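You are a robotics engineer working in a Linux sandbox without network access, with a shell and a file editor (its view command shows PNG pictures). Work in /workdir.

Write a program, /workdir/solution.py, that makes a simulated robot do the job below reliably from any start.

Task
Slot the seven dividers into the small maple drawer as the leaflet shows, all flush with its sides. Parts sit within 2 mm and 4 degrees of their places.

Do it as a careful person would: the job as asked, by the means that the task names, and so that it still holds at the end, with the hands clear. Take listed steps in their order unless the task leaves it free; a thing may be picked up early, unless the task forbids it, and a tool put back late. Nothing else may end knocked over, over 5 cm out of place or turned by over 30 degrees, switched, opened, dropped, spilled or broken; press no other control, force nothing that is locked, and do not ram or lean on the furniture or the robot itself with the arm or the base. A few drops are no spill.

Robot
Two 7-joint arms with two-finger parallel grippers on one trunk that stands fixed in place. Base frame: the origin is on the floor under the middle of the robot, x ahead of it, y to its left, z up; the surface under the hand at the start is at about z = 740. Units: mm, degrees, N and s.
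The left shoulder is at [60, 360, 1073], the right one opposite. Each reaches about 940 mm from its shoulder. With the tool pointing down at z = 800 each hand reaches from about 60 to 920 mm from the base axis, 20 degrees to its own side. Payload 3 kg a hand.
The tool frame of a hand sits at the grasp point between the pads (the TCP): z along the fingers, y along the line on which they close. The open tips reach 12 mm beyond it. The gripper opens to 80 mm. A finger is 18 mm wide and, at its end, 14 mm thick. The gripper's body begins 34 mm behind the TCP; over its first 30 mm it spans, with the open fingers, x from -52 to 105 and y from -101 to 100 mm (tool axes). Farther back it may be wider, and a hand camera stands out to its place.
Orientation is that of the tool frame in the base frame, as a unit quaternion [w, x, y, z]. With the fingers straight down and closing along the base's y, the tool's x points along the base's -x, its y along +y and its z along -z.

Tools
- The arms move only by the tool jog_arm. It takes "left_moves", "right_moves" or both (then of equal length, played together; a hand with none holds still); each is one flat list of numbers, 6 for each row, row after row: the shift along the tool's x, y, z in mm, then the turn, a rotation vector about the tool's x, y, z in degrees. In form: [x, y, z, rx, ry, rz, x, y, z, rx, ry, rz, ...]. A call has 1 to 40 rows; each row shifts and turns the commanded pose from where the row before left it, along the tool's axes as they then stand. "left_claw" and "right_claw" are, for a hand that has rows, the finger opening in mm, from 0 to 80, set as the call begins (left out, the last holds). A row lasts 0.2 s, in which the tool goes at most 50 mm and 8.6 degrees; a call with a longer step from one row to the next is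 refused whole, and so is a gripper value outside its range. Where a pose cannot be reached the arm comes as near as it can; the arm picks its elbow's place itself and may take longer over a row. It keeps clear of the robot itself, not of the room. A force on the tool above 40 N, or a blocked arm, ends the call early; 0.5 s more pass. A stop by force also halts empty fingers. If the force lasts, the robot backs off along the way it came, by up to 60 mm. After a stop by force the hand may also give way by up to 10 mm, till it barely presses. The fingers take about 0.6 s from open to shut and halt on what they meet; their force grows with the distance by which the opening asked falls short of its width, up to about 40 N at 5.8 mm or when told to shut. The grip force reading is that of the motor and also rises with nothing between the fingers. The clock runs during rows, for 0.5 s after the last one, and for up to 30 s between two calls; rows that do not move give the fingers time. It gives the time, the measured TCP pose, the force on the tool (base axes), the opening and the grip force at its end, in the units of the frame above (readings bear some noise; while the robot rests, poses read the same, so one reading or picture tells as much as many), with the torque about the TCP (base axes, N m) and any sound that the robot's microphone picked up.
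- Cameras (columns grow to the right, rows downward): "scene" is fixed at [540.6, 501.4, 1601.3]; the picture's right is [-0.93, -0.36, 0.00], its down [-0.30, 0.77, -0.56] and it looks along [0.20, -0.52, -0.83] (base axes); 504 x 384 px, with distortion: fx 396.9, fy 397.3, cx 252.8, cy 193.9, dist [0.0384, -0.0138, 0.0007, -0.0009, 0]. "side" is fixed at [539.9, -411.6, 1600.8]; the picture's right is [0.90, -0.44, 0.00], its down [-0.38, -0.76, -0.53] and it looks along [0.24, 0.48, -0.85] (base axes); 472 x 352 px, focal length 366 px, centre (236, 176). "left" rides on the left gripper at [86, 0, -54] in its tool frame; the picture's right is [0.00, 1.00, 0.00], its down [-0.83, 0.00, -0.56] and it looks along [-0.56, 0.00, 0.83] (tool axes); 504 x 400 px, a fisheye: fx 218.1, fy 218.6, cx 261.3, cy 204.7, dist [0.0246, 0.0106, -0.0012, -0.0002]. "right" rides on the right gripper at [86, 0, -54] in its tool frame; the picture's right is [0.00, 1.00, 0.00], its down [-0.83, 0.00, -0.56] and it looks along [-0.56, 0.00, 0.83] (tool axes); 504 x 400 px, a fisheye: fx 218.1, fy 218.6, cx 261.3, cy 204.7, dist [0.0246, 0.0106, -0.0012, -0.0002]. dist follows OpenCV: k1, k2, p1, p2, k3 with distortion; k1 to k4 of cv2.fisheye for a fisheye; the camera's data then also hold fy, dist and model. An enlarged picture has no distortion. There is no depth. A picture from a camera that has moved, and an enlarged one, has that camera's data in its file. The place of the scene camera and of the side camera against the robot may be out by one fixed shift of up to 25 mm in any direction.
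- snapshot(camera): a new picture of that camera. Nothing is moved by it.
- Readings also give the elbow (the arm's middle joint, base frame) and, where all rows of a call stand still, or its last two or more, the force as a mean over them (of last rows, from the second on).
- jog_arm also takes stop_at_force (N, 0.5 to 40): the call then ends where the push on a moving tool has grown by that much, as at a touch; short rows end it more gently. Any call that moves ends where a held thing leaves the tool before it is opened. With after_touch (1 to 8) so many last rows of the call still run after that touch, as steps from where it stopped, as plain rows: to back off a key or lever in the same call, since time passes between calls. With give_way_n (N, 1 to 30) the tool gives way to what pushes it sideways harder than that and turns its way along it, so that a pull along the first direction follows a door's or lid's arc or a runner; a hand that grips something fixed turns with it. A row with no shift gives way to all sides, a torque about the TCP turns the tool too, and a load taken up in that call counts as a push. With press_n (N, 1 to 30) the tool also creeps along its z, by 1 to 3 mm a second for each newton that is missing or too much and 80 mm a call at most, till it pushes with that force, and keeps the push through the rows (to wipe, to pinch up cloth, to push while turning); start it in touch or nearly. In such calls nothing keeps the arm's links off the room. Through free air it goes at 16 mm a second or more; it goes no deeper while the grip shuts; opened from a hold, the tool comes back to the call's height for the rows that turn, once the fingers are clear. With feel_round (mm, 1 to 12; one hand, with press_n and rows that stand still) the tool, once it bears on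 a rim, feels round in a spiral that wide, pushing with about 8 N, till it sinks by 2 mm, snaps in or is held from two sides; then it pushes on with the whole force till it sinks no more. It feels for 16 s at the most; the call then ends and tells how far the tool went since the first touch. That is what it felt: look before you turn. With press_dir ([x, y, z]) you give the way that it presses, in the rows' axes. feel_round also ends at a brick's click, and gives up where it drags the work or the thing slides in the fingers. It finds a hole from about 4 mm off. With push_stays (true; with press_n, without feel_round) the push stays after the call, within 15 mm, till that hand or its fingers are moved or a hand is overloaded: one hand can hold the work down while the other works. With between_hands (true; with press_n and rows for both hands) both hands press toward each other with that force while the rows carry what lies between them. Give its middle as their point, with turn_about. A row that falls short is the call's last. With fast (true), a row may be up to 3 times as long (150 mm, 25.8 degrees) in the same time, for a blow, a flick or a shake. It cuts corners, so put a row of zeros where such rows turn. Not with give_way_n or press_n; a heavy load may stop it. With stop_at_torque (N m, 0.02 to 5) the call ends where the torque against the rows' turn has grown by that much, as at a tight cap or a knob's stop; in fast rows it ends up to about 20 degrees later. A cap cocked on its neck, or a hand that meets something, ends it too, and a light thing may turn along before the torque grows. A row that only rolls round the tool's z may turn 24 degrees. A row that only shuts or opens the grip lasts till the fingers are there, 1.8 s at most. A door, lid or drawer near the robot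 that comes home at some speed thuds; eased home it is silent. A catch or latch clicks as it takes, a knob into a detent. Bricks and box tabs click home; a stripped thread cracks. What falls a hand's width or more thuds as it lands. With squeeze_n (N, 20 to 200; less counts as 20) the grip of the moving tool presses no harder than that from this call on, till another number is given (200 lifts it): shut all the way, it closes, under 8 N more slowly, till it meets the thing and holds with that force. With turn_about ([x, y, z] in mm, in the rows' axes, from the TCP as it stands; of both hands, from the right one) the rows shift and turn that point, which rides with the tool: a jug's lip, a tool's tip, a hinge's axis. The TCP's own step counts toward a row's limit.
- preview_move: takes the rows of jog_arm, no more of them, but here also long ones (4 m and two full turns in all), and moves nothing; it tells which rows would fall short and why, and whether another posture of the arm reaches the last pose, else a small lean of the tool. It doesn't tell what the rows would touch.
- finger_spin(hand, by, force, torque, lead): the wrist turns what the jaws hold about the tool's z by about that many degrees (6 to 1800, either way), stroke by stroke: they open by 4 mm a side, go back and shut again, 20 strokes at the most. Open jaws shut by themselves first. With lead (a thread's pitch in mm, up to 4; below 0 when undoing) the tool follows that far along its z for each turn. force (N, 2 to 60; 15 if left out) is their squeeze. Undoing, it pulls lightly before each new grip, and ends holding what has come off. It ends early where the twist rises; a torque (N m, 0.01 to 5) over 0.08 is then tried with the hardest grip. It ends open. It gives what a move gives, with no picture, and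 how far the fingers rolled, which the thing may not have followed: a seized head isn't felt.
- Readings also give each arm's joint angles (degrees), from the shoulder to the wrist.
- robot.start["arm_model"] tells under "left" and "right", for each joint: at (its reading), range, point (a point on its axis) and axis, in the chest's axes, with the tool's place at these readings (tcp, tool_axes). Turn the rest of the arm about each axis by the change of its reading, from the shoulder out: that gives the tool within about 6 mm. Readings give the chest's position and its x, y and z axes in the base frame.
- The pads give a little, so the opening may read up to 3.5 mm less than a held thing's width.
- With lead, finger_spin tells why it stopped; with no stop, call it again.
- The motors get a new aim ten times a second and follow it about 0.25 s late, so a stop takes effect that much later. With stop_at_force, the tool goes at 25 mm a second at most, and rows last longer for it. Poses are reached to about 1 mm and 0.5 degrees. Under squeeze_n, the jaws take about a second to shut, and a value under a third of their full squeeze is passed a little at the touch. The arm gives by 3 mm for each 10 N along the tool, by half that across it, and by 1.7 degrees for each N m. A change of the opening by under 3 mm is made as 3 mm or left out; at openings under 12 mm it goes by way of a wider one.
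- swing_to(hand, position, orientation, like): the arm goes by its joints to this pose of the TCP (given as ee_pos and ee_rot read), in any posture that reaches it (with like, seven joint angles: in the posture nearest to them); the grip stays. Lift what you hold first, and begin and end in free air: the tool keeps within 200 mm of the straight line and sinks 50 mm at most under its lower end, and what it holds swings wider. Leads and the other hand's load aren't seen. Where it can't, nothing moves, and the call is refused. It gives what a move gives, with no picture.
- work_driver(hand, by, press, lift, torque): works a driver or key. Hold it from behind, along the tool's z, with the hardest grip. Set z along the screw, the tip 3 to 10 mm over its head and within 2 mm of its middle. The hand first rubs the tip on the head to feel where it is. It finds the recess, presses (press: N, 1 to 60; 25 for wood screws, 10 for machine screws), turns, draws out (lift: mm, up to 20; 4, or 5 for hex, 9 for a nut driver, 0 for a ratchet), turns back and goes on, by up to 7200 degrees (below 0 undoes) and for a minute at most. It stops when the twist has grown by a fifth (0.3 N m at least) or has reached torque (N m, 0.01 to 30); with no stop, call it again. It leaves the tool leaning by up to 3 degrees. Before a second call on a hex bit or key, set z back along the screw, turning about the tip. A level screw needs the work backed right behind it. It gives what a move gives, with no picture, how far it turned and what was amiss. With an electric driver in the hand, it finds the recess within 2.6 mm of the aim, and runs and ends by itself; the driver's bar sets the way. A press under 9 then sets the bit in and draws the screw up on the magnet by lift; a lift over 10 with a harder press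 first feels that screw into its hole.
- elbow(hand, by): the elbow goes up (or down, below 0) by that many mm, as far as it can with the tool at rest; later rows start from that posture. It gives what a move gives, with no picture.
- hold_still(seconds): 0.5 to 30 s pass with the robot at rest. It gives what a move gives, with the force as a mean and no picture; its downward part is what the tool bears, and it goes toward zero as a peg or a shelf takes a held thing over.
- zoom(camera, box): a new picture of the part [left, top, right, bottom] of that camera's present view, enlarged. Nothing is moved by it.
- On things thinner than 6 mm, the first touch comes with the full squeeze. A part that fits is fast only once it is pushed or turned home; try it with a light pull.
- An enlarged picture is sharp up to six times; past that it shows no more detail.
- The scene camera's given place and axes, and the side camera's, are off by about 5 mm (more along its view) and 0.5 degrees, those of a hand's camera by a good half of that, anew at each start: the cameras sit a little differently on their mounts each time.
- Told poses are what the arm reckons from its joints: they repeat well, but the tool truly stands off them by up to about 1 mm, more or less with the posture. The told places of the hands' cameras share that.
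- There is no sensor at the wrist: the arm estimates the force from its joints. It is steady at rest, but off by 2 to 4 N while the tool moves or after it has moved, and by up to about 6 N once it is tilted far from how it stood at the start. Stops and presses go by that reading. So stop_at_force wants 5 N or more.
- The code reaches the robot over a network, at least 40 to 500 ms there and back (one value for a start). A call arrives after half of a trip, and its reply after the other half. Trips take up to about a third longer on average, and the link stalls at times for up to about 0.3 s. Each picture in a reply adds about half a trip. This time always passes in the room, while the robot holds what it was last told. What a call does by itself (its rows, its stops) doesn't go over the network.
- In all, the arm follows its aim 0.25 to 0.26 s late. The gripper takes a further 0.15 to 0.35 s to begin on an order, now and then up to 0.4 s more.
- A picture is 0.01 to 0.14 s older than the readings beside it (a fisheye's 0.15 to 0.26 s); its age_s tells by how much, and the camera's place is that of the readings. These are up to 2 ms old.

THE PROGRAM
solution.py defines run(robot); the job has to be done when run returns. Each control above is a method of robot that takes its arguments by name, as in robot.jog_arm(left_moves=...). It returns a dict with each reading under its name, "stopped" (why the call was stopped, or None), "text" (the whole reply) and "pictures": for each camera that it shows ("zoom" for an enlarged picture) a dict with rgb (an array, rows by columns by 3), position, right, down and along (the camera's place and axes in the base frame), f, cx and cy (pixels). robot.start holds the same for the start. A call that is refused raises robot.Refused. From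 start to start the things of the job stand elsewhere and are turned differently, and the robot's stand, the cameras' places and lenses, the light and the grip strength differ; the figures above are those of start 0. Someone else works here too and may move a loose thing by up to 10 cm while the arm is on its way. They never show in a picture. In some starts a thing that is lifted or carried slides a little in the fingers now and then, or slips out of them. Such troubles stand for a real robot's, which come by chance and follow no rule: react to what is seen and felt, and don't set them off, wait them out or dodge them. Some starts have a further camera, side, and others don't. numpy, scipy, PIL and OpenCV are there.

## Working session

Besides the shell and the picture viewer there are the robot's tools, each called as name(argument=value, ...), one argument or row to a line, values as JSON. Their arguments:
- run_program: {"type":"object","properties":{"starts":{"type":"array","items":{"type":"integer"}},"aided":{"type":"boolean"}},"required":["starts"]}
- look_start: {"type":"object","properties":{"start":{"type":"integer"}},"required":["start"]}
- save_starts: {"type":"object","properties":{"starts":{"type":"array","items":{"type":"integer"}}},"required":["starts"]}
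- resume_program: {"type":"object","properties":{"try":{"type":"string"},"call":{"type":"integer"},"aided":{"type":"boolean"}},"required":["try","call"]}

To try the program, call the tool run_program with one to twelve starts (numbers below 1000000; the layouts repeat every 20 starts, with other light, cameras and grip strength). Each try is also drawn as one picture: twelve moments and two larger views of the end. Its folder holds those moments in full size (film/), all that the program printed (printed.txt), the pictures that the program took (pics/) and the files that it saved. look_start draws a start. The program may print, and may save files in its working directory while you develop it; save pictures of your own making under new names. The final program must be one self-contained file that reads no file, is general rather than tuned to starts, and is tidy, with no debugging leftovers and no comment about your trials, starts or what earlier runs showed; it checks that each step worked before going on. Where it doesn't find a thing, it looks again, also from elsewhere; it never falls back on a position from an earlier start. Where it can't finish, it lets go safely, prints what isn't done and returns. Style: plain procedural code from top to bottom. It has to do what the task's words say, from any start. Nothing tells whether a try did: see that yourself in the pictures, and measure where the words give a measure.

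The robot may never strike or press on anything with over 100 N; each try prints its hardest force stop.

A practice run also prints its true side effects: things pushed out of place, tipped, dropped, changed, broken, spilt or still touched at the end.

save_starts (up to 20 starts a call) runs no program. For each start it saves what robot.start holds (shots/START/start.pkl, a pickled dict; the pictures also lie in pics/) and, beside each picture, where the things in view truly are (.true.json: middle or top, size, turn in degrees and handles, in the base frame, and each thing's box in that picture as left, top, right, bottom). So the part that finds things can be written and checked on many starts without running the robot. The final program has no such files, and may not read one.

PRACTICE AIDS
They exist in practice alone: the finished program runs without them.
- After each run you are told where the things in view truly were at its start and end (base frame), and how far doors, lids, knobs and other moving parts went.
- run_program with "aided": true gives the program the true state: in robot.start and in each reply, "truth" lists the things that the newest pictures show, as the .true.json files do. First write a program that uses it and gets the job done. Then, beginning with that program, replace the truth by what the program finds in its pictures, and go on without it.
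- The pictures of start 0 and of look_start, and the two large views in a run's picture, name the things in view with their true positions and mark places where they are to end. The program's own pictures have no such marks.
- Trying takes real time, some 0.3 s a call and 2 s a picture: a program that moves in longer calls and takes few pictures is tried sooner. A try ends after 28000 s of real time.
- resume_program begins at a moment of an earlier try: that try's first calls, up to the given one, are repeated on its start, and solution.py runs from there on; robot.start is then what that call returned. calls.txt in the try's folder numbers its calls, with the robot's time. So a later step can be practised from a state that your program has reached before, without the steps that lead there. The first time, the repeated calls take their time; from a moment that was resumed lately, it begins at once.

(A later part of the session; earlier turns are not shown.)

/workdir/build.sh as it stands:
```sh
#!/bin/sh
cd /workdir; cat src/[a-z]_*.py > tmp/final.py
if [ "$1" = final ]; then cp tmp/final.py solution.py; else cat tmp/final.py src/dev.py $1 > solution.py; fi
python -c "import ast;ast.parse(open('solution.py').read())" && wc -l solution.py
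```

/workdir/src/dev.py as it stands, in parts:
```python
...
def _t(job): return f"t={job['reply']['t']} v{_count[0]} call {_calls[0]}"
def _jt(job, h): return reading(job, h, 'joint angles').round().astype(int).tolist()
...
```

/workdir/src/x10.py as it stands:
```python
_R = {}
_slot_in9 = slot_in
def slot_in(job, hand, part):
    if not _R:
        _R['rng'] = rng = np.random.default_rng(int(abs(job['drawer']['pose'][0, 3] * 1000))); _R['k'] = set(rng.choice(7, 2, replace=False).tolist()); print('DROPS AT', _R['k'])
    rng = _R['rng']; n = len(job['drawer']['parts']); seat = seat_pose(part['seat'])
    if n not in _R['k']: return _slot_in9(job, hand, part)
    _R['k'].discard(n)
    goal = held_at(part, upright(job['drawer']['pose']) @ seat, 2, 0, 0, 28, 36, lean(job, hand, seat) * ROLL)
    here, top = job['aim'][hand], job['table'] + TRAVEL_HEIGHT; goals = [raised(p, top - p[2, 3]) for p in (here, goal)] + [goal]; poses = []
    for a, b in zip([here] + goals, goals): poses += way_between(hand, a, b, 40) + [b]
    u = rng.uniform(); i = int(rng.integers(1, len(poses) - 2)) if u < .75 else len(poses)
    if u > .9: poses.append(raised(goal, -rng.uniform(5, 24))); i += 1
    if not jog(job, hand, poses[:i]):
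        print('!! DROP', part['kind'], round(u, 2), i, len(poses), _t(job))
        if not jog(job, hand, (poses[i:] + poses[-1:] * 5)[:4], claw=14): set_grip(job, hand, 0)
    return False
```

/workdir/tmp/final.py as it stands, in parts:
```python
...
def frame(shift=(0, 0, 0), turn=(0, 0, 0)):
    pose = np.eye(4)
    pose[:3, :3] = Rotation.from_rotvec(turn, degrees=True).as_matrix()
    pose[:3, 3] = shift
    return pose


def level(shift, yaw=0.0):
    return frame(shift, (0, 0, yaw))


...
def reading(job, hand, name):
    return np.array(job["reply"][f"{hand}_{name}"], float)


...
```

View /workdir/runs/017_start73/film.png

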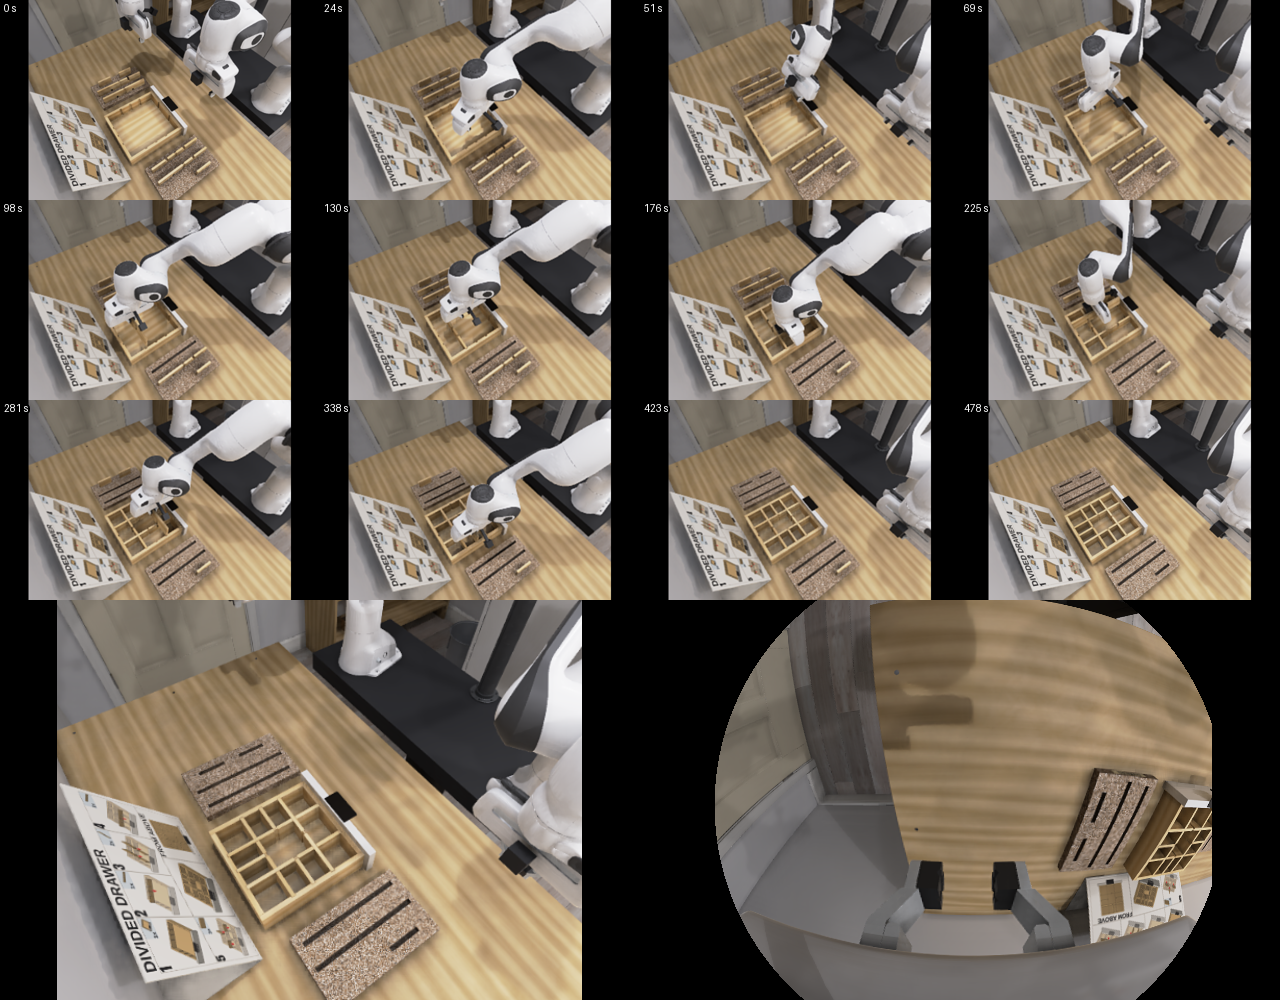

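```bash
cd /workdir && cat src/x10.py > src/x11.py && cat >> src/x11.py <<'EOF'
_M = {}
def _displace(thing, rng):
    a = rng.uniform(90, 270) * np.pi / 180; d = rng.uniform(30, 100); yaw = rng.uniform(-20, 20)
    thing['pose'] = frame((d * np.cos(a), d * np.sin(a), 0)) @ thing['pose'] @ level((0, 0, 0), yaw); print('!! FAKE MOVE', thing['kind'], round(d * np.cos(a)), round(d * np.sin(a)), round(yaw))
_take11 = take
def take(job, step):
    if not _M:
        _M['rng'] = rng = np.random.default_rng(int(abs(job['drawer']['pose'][1, 3] * 1000))); _M['b'], _M['d'] = int(rng.integers(7)), int(rng.integers(7))
    if len(job['drawer']['parts']) == _M['b']: _M['b'] = -1; _displace(step['board'], _M['rng'])
    return _take11(job, step)
_slot_in11 = slot_in
def slot_in(job, hand, part):
    if len(job['drawer']['parts']) == _M['d'] and _M['d'] not in _R.get('k', [_M['d']]): _M['d'] = -1; _displace(job['drawer'], _M['rng'])
    return _slot_in11(job, hand, part)
_park11 = park
def park(job, hand):
    j = _jt(job, hand); _park11(job, hand); r = job['reply']
    if 'swing' in r.get('text', '') or abs(j[2]) > 40: print('!! park', hand, j, '->', _jt(job, hand), r.get('stopped'), reading(job, hand, 'ee_pos'), _t(job))
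EOF
./build.sh src/x11.py; rm -f runs/012_*/v*.pkl runs/017_*/[vh]*.pkl; du -sh runs; df -h /workdir | tail -1
```

```text
1629 solution.py
3.6G	runs
/dev/vda        252G  5.1G   77G   7% /
```

run_program(
  starts=[80,81,82,83,84,85,86,87,88,92,94,97],
)

```text
start 80: the program ran to its end; ended at 424 s after 184 calls; force stops 0; side effects: none; picture: runs/018_start80/film.png
truly, at the start (base frame, mm): small maple drawer middle [800.0, 38.0, 782.0], turned -88.0 degrees; cross divider middle [783.0, 245.0, 773.0], turned -4.0 degrees; long divider middle [788.0, 300.0, 773.0], turned -4.0 degrees; long divider middle [795.0, -213.0, 773.0], turned -2.0 degrees; cross divider middle [797.0, -158.0, 773.0], turned -2.0 degrees; short divider middle [732.0, 359.0, 773.0], turned -4.0 degrees; short divider middle [733.0, -265.0, 773.0], turned -2.0 degrees; short divider middle [853.0, -270.0, 773.0], turned -2.0 degrees; right divider board middle [795.0, -213.0, 751.0], turned -92.0 degrees; left divider board middle [788.0, 300.0, 751.0], turned -94.0 degrees
truly, at the end (base frame, mm): small maple drawer middle [784.0, 37.0, 782.0], turned -88.0 degrees; cross divider middle [856.0, 40.0, 775.0], turned -88.0 degrees; long divider middle [803.0, 83.0, 775.0], turned 3.0 degrees; long divider middle [807.0, -7.0, 775.0], turned 2.0 degrees; cross divider middle [754.0, 36.0, 775.0], turned 92.0 degrees; short divider middle [650.0, 203.0, 756.0], turned -14.0 degrees; short divider middle [733.0, -265.0, 773.0], turned -2.0 degrees; short divider middle [853.0, -270.0, 773.0], turned -2.0 degrees
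################################################################################################################################################################################################################################################################################################################################################################################################################################################################################################################################################################################################################################################################################################################################################################################################################################################################################################################################################################################################################################################################################################################################################################################################################################################################################################################################################################################################################################################################################################################################################################################################################################################################################################################################################################################################################################################################################################################################################################################################################################################################################################################################################################################################################################################################################################################################################################################################################################################################################################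#####################################
stats {'enter': 4, 'entered': 4, 'search': 1} real 673 cpu 44

start 81: the program ran to its end; ended at 591 s after 278 calls; force stops 0; side effects: none; picture: runs/018_start81/film.png
truly, at the start (base frame, mm): small maple drawer middle [587.0, -71.0, 782.0], turned -91.0 degrees; cross divider middle [569.0, 157.0, 773.0], turned -10.0 degrees; long divider middle [578.0, 211.0, 773.0], turned -10.0 degrees; long divider middle [595.0, -315.0, 773.0], turned 0.0 degrees; cross divider middle [595.0, -260.0, 773.0], turned 0.0 degrees; short divider middle [529.0, 275.0, 773.0], turned -10.0 degrees; short divider middle [535.0, -370.0, 773.0], turned 0.0 degrees; short divider middle [655.0, -370.0, 773.0], turned 0.0 degrees; left divider board middle [578.0, 211.0, 751.0], turned -100.0 degrees; right divider board middle [595.0, -315.0, 751.0], turned -90.0 degrees; drawer leaflet middle [861.0, -96.0, 873.0], turned -89.0 degrees
truly, at the end (base frame, mm): small maple drawer middle [583.0, -72.0, 782.0], turned -91.0 degrees; cross divider middle [656.0, -74.0, 775.0], turned -91.0 degrees; long divider middle [606.0, -28.0, 775.0], turned -1.0 degrees; long divider middle [604.0, -118.0, 775.0], turned -1.0 degrees; cross divider middle [554.0, -72.0, 775.0], turned 89.0 degrees; short divider middle [607.0, 10.0, 775.0], turned -91.0 degrees; short divider middle [693.0, -75.0, 775.0], turned -1.0 degrees; short divider middle [603.0, -155.0, 775.0], turned 89.0 degrees; right divider board middle [595.0, -315.0, 751.0], turned -90.0 degrees; left divider board middle [578.0, 211.0, 751.0], turned -100.0 degrees
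################################################################################################################################################################################################################################################################################################################################################################################################################################################################################################################################################################################################################################################################################################################################################################################################################################################################################################################################################################################################################################################################################################################################################################################################################################################################################################################################################################################################################################################################################################################################################################################################################################################################################################################################################################################################################################################################################################################################################################################################################################################################################################################################################################################################################################################################################################################################################################################################################################################################################################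#####################################
stats {'enter': 8, 'entered': 7, 'search': 2} real 964 cpu 65

start 82: the program ran to its end; ended at 715 s after 354 calls; force stops 0; side effects: none; picture: runs/018_start82/film.png
truly, at the start (base frame, mm): small maple drawer middle [681.0, -29.0, 782.0], turned -90.0 degrees; cross divider middle [695.0, 160.0, 773.0], turned 0.0 degrees; long divider middle [695.0, 215.0, 773.0], turned 0.0 degrees; long divider middle [685.0, -288.0, 773.0], turned -2.0 degrees; cross divider middle [687.0, -233.0, 773.0], turned -2.0 degrees; short divider middle [635.0, 270.0, 773.0], turned 0.0 degrees; short divider middle [623.0, -341.0, 773.0], turned -2.0 degrees; short divider middle [743.0, -346.0, 773.0], turned -2.0 degrees; left divider board middle [695.0, 215.0, 751.0], turned -90.0 degrees; right divider board middle [685.0, -288.0, 751.0], turned -92.0 degrees
truly, at the end (base frame, mm): small maple drawer middle [666.0, -66.0, 782.0], turned -92.0 degrees; cross divider middle [738.0, -69.0, 775.0], turned 88.0 degrees; long divider middle [688.0, -22.0, 775.0], turned -2.0 degrees; long divider middle [686.0, -112.0, 775.0], turned -2.0 degrees; cross divider middle [636.0, -65.0, 775.0], turned 88.0 degrees; short divider middle [690.0, 15.0, 775.0], turned 88.0 degrees; short divider middle [775.0, -70.0, 775.0], turned -2.0 degrees; short divider middle [685.0, -149.0, 775.0], turned 88.0 degrees; right divider board middle [685.0, -287.0, 751.0], turned -92.0 degrees
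################################################################################################################################################################################################################################################################################################################################################################################################################################################################################################################################################################################################################################################################################################################################################################################################################################################################################################################################################################################################################################################################################################################################################################################################################################################################################################################################################################################################################################################################################################################################################################################################################################################################################################################################################################################################################################################################################################################################################################################################################################################################################################################################################################################################################################################################################################################################################################################################################################################################################################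####################################
stats {'enter': 9, 'entered': 7, 'search': 3} real 1126 cpu 77

start 83: the program ran to its end; ended at 704 s after 335 calls; force stops 0; side effects: none; picture: runs/018_start83/film.png
truly, at the start (base frame, mm): small maple drawer middle [734.0, 67.0, 782.0], turned -91.0 degrees; cross divider middle [742.0, 261.0, 773.0], turned -1.0 degrees; long divider middle [743.0, 316.0, 773.0], turned -1.0 degrees; long divider middle [736.0, -216.0, 773.0], turned -5.0 degrees; cross divider middle [741.0, -161.0, 773.0], turned -5.0 degrees; short divider middle [684.0, 372.0, 773.0], turned -1.0 degrees; short divider middle [671.0, -265.0, 773.0], turned -5.0 degrees; short divider middle [791.0, -277.0, 773.0], turned -5.0 degrees; left divider board middle [743.0, 316.0, 751.0], turned -91.0 degrees; right divider board middle [736.0, -216.0, 751.0], turned -95.0 degrees
truly, at the end (base frame, mm): small maple drawer middle [717.0, 66.0, 782.0], turned -92.0 degrees; cross divider middle [790.0, 64.0, 775.0], turned -92.0 degrees; long divider middle [740.0, 110.0, 775.0], turned 178.0 degrees; long divider middle [737.0, 20.0, 775.0], turned -2.0 degrees; cross divider middle [688.0, 67.0, 775.0], turned -92.0 degrees; short divider middle [741.0, 148.0, 775.0], turned -92.0 degrees; short divider middle [827.0, 63.0, 775.0], turned -1.0 degrees; short divider middle [736.0, -17.0, 775.0], turned 88.0 degrees; left divider board middle [743.0, 316.0, 751.0], turned -91.0 degrees
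################################################################################################################################################################################################################################################################################################################################################################################################################################################################################################################################################################################################################################################################################################################################################################################################################################################################################################################################################################################################################################################################################################################################################################################################################################################################################################################################################################################################################################################################################################################################################################################################################################################################################################################################################################################################################################################################################################################################################################################################################################################################################################################################################################################################################################################################################################################################################################################################################################################################################################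####################################
stats {'enter': 9, 'entered': 7, 'search': 2} real 1126 cpu 73

start 84: the program ran to its end; ended at 115 s after 52 calls; force stops 0; side effects: none; picture: runs/018_start84/film.png
truly, at the start (base frame, mm): small maple drawer middle [591.0, 137.0, 782.0], turned -86.0 degrees; cross divider middle [595.0, 369.0, 773.0], turned 6.0 degrees; long divider middle [590.0, 424.0, 773.0], turned 6.0 degrees; long divider middle [595.0, -123.0, 773.0], turned -5.0 degrees; cross divider middle [600.0, -68.0, 773.0], turned -5.0 degrees; short divider middle [524.0, 472.0, 773.0], turned 6.0 degrees; short divider middle [531.0, -173.0, 773.0], turned -5.0 degrees; short divider middle [650.0, -183.0, 773.0], turned -5.0 degrees; right divider board middle [595.0, -123.0, 751.0], turned -95.0 degrees; left divider board middle [590.0, 424.0, 751.0], turned -84.0 degrees
truly, at the end (base frame, mm): small maple drawer middle [591.0, 137.0, 782.0], turned -86.0 degrees; cross divider middle [609.0, 309.0, 744.0], turned 5.0 degrees; long divider middle [590.0, 424.0, 773.0], turned 6.0 degrees; long divider middle [595.0, -123.0, 773.0], turned -5.0 degrees; cross divider middle [600.0, -68.0, 773.0], turned -5.0 degrees; short divider middle [524.0, 472.0, 773.0], turned 6.0 degrees; short divider middle [531.0, -173.0, 773.0], turned -5.0 degrees; short divider middle [650.0, -183.0, 773.0], turned -5.0 degrees; left divider board middle [590.0, 424.0, 751.0], turned -84.0 degrees
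################################################################################################################################################################################################################################################################################################################################################################################################################################################################################################################################################################################################################################################################################################################################################################################################################################################################################################################################################################################################################################################################################################################################################################################################################################################################################################################################################################################################################################################################################################################################################################################################################################################################################################################################################################################################################################################################################################################################################################################################################################################################################################################################################################################################################################################################################################################################################################################################################################################################################################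#####################################
stats {'enter': 0, 'entered': 0, 'search': 1} real 168 cpu 27

start 85: the program ran to its end; ended at 754 s after 363 calls; force stops 0; side effects: none; picture: runs/018_start85/film.png
truly, at the start (base frame, mm): small maple drawer middle [698.0, 51.0, 782.0], turned -87.0 degrees; cross divider middle [694.0, 259.0, 773.0], turned -1.0 degrees; long divider middle [694.0, 314.0, 773.0], turned -1.0 degrees; long divider middle [688.0, -209.0, 773.0], turned -3.0 degrees; cross divider middle [691.0, -154.0, 773.0], turned -3.0 degrees; short divider middle [635.0, 369.0, 773.0], turned -1.0 degrees; short divider middle [625.0, -260.0, 773.0], turned -3.0 degrees; short divider middle [745.0, -267.0, 773.0], turned -3.0 degrees; right divider board middle [688.0, -209.0, 751.0], turned -93.0 degrees; left divider board middle [694.0, 314.0, 751.0], turned -91.0 degrees
truly, at the end (base frame, mm): 
######################################################################################################################################################################################################################################################################################################################################################################################################################################################################################################################################################################################################################################################################################################################################################################################################################################################################################################################################################################################################################################################################################################################################################################################################################################################################################################################################################################################################################################################################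##############################################################################################################################################################################################################################################################################################################################################################################################################################################################################################################################################################################################################################################################################################################################################################################################################################################################################################################################################################################################################################################################
stats {'enter': 7, 'entered': 7, 'search': 4} real 1124 cpu 76

start 86: the program ran to its end; ended at 742 s after 367 calls; force stops 0; side effects: none; picture: runs/018_start86/film.png
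truly, at the start (base frame, mm): small maple drawer middle [737.0, 89.0, 782.0], turned -94.0 degrees; cross divider middle [728.0, 318.0, 773.0], turned 1.0 degrees; long divider middle [727.0, 373.0, 773.0], turned 1.0 degrees; long divider middle [745.0, -165.0, 773.0], turned 0.0 degrees; cross divider middle [745.0, -110.0, 773.0], turned 0.0 degrees; short divider middle [666.0, 427.0, 773.0], turned 1.0 degrees; short divider middle [685.0, -220.0, 773.0], turned 0.0 degrees; short divider middle [805.0, -220.0, 773.0], turned 0.0 degrees; right divider board middle [745.0, -165.0, 751.0], turned -90.0 degrees; left divider board middle [727.0, 373.0, 751.0], turned -89.0 degrees
truly, at the end (base frame, mm): small maple drawer middle [721.0, 91.0, 782.0], turned -94.0 degrees; cross divider middle [793.0, 87.0, 775.0], turned -94.0 degrees; long divider middle [745.0, 135.0, 775.0], turned -3.0 degrees; long divider middle [740.0, 45.0, 775.0], turned -4.0 degrees; cross divider middle [691.0, 93.0, 775.0], turned 86.0 degrees; short divider middle [747.0, 172.0, 775.0], turned -94.0 degrees; short divider middle [830.0, 85.0, 775.0], turned -3.0 degrees; short divider middle [737.0, 8.0, 775.0], turned 86.0 degrees; left divider board middle [727.0, 373.0, 751.0], turned -89.0 degrees
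################################################################################################################################################################################################################################################################################################################################################################################################################################################################################################################################################################################################################################################################################################################################################################################################################################################################################################################################################################################################################################################################################################################################################################################################################################################################################################################################################################################################################################################################################################################################################################################################################################################################################################################################################################################################################################################################################################################################################################################################################################################################################################################################################################################################################################################################################################################################################################################################################################################################################################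####################################
stats {'enter': 8, 'entered': 7, 'search': 4} real 1087 cpu 74

start 87: the program ran to its end; ended at 709 s after 347 calls; force stops 0; side effects: none; picture: runs/018_start87/film.png
truly, at the start (base frame, mm): small maple drawer middle [681.0, 166.0, 782.0], turned -94.0 degrees; cross divider middle [695.0, 360.0, 773.0], turned 0.0 degrees; long divider middle [695.0, 415.0, 773.0], turned 0.0 degrees; long divider middle [696.0, -115.0, 773.0], turned -3.0 degrees; cross divider middle [699.0, -61.0, 773.0], turned -3.0 degrees; short divider middle [635.0, 470.0, 773.0], turned 0.0 degrees; short divider middle [634.0, -167.0, 773.0], turned -3.0 degrees; short divider middle [754.0, -173.0, 773.0], turned -3.0 degrees; right divider board middle [696.0, -115.0, 751.0], turned -93.0 degrees; left divider board middle [695.0, 415.0, 751.0], turned -90.0 degrees
truly, at the end (base frame, mm): small maple drawer middle [662.0, 167.0, 782.0], turned -93.0 degrees; cross divider middle [734.0, 163.0, 775.0], turned -93.0 degrees; long divider middle [686.0, 211.0, 775.0], turned -3.0 degrees; long divider middle [681.0, 121.0, 775.0], turned -3.0 degrees; cross divider middle [633.0, 169.0, 775.0], turned -93.0 degrees; short divider middle [772.0, 161.0, 775.0], turned -4.0 degrees; short divider middle [689.0, 249.0, 775.0], turned -93.0 degrees; short divider middle [679.0, 85.0, 775.0], turned 86.0 degrees; left divider board middle [695.0, 415.0, 751.0], turned -90.0 degrees
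################################################################################################################################################################################################################################################################################################################################################################################################################################################################################################################################################################################################################################################################################################################################################################################################################################################################################################################################################################################################################################################################################################################################################################################################################################################################################################################################################################################################################################################################################################################################################################################################################################################################################################################################################################################################################################################################################################################################################################################################################################################################################################################################################################################################################################################################################################################################################################################################################################################################################################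####################################
stats {'enter': 7, 'entered': 7, 'search': 3} real 1045 cpu 65

start 88: the program ran to its end; ended at 506 s after 259 calls; force stops 0; side effects: none; picture: runs/018_start88/film.png
truly, at the start (base frame, mm): small maple drawer middle [751.0, -41.0, 782.0], turned -177.0 degrees; cross divider middle [795.0, 160.0, 773.0], turned 0.0 degrees; long divider middle [795.0, 215.0, 773.0], turned 0.0 degrees; long divider middle [781.0, -307.0, 773.0], turned 0.0 degrees; cross divider middle [782.0, -252.0, 773.0], turned 0.0 degrees; short divider middle [735.0, 270.0, 773.0], turned 0.0 degrees; short divider middle [721.0, -361.0, 773.0], turned 0.0 degrees; short divider middle [841.0, -362.0, 773.0], turned 0.0 degrees; left divider board middle [795.0, 215.0, 751.0], turned -90.0 degrees; right divider board middle [781.0, -307.0, 751.0], turned -90.0 degrees
truly, at the end (base frame, mm): 
###########################################################################################################################################################################################################################################################################################################################################################################################################################################################################################################################################################################################################################################################################################################################################################################################################################################################################################################################################################################################################################################################################################################################################################################################################################################################################################################################################################################################################################################################################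##########################################################################################################################################################################################################################################################################################################################################################################################################################################################################################################################################################################################################################################################################################################################################################################################################################################################################################################################################################################################################################################################
stats {'enter': 6, 'entered': 6, 'search': 2} real 786 cpu 58

start 92: the program ran to its end; ended at 513 s after 207 calls; force stops 0; side effects: none; picture: runs/018_start92/film.png
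truly, at the start (base frame, mm): small maple drawer middle [689.0, 85.0, 782.0], turned 94.0 degrees; cross divider middle [696.0, 315.0, 773.0], turned 6.0 degrees; long divider middle [691.0, 370.0, 773.0], turned 6.0 degrees; long divider middle [695.0, -165.0, 773.0], turned 0.0 degrees; cross divider middle [695.0, -110.0, 773.0], turned 0.0 degrees; short divider middle [625.0, 418.0, 773.0], turned 6.0 degrees; short divider middle [635.0, -220.0, 773.0], turned 0.0 degrees; short divider middle [755.0, -220.0, 773.0], turned 0.0 degrees; right divider board middle [695.0, -165.0, 751.0], turned -90.0 degrees; left divider board middle [691.0, 370.0, 751.0], turned -84.0 degrees
truly, at the end (base frame, mm): small maple drawer middle [675.0, 85.0, 782.0], turned 93.0 degrees; cross divider middle [603.0, 81.0, 775.0], turned -87.0 degrees; long divider middle [651.0, 128.0, 775.0], turned -177.0 degrees; long divider middle [656.0, 39.0, 775.0], turned -177.0 degrees; cross divider middle [704.0, 86.0, 775.0], turned 93.0 degrees; short divider middle [625.0, 418.0, 773.0], turned 6.0 degrees; short divider middle [533.0, -87.0, 757.0], turned 170.0 degrees; short divider middle [755.0, -220.0, 773.0], turned 0.0 degrees; left divider board middle [691.0, 370.0, 751.0], turned -84.0 degrees
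################################################################################################################################################################################################################################################################################################################################################################################################################################################################################################################################################################################################################################################################################################################################################################################################################################################################################################################################################################################################################################################################################################################################################################################################################################################################################################################################################################################################################################################################################################################################################################################################################################################################################################################################################################################################################################################################################################################################################################################################################################################################################################################################################################################################################################################################################################################################################################################################################################################################################################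#####################################
stats {'enter': 4, 'entered': 4, 'search': 2} real 751 cpu 49

start 94: the program ran to its end; ended at 438 s after 208 calls; force stops 0; side effects: none; picture: runs/018_start94/film.png
truly, at the start (base frame, mm): small maple drawer middle [794.0, 33.0, 782.0], turned -86.0 degrees; cross divider middle [791.0, 255.0, 773.0], turned 0.0 degrees; long divider middle [792.0, 310.0, 773.0], turned 0.0 degrees; long divider middle [795.0, -215.0, 773.0], turned 0.0 degrees; cross divider middle [795.0, -160.0, 773.0], turned 0.0 degrees; short divider middle [732.0, 365.0, 773.0], turned 0.0 degrees; short divider middle [735.0, -270.0, 773.0], turned 0.0 degrees; short divider middle [855.0, -270.0, 773.0], turned 0.0 degrees; left divider board middle [792.0, 310.0, 751.0], turned -90.0 degrees; right divider board middle [795.0, -215.0, 751.0], turned -90.0 degrees
truly, at the end (base frame, mm): small maple drawer middle [778.0, 32.0, 782.0], turned -86.0 degrees; cross divider middle [850.0, 37.0, 775.0], turned -86.0 degrees; long divider middle [796.0, 78.0, 775.0], turned 4.0 degrees; long divider middle [802.0, -12.0, 775.0], turned 4.0 degrees; cross divider middle [749.0, 29.0, 775.0], turned 94.0 degrees; short divider middle [793.0, 116.0, 775.0], turned -86.0 degrees; short divider middle [735.0, -270.0, 773.0], turned 0.0 degrees; short divider middle [736.0, -123.0, 760.0], turned 1.0 degrees
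################################################################################################################################################################################################################################################################################################################################################################################################################################################################################################################################################################################################################################################################################################################################################################################################################################################################################################################################################################################################################################################################################################################################################################################################################################################################################################################################################################################################################################################################################################################################################################################################################################################################################################################################################################################################################################################################################################################################################################################################################################################################################################################################################################################################################################################################################################################################################################################################################################################################################################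#####################################
stats {'enter': 5, 'entered': 5, 'search': 1} real 712 cpu 45

start 97: the program ran to its end; ended at 648 s after 322 calls; force stops 0; side effects: none; picture: runs/018_start97/film.png
truly, at the start (base frame, mm): small maple drawer middle [739.0, 87.0, 782.0], turned -94.0 degrees; cross divider middle [723.0, 289.0, 773.0], turned -2.0 degrees; long divider middle [725.0, 344.0, 773.0], turned -2.0 degrees; long divider middle [745.0, -165.0, 773.0], turned 0.0 degrees; cross divider middle [745.0, -110.0, 773.0], turned 0.0 degrees; short divider middle [666.0, 401.0, 773.0], turned -2.0 degrees; short divider middle [685.0, -220.0, 773.0], turned 0.0 degrees; short divider middle [805.0, -220.0, 773.0], turned 0.0 degrees; left divider board middle [725.0, 344.0, 751.0], turned -92.0 degrees; right divider board middle [745.0, -165.0, 751.0], turned -90.0 degrees
truly, at the end (base frame, mm): small maple drawer middle [726.0, 90.0, 782.0], turned -94.0 degrees; cross divider middle [798.0, 85.0, 775.0], turned -94.0 degrees; long divider middle [750.0, 133.0, 775.0], turned -4.0 degrees; long divider middle [744.0, 44.0, 775.0], turned -4.0 degrees; cross divider middle [697.0, 92.0, 775.0], turned 86.0 degrees; short divider middle [753.0, 171.0, 775.0], turned -93.0 degrees; short divider middle [836.0, 83.0, 775.0], turned -4.0 degrees; short divider middle [742.0, 7.0, 775.0], turned 86.0 degrees; left divider board middle [724.0, 345.0, 751.0], turned -92.0 degrees
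################################################################################################################################################################################################################################################################################################################################################################################################################################################################################################################################################################################################################################################################################################################################################################################################################################################################################################################################################################################################################################################################################################################################################################################################################################################################################################################################################################################################################################################################################################################################################################################################################################################################################################################################################################################################################################################################################################################################################################################################################################################################################################################################################################################################################################################################################################################################################################################################################################################################################################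#####################################
stats {'enter': 7, 'entered': 7, 'search': 3} real 985 cpu 65
```

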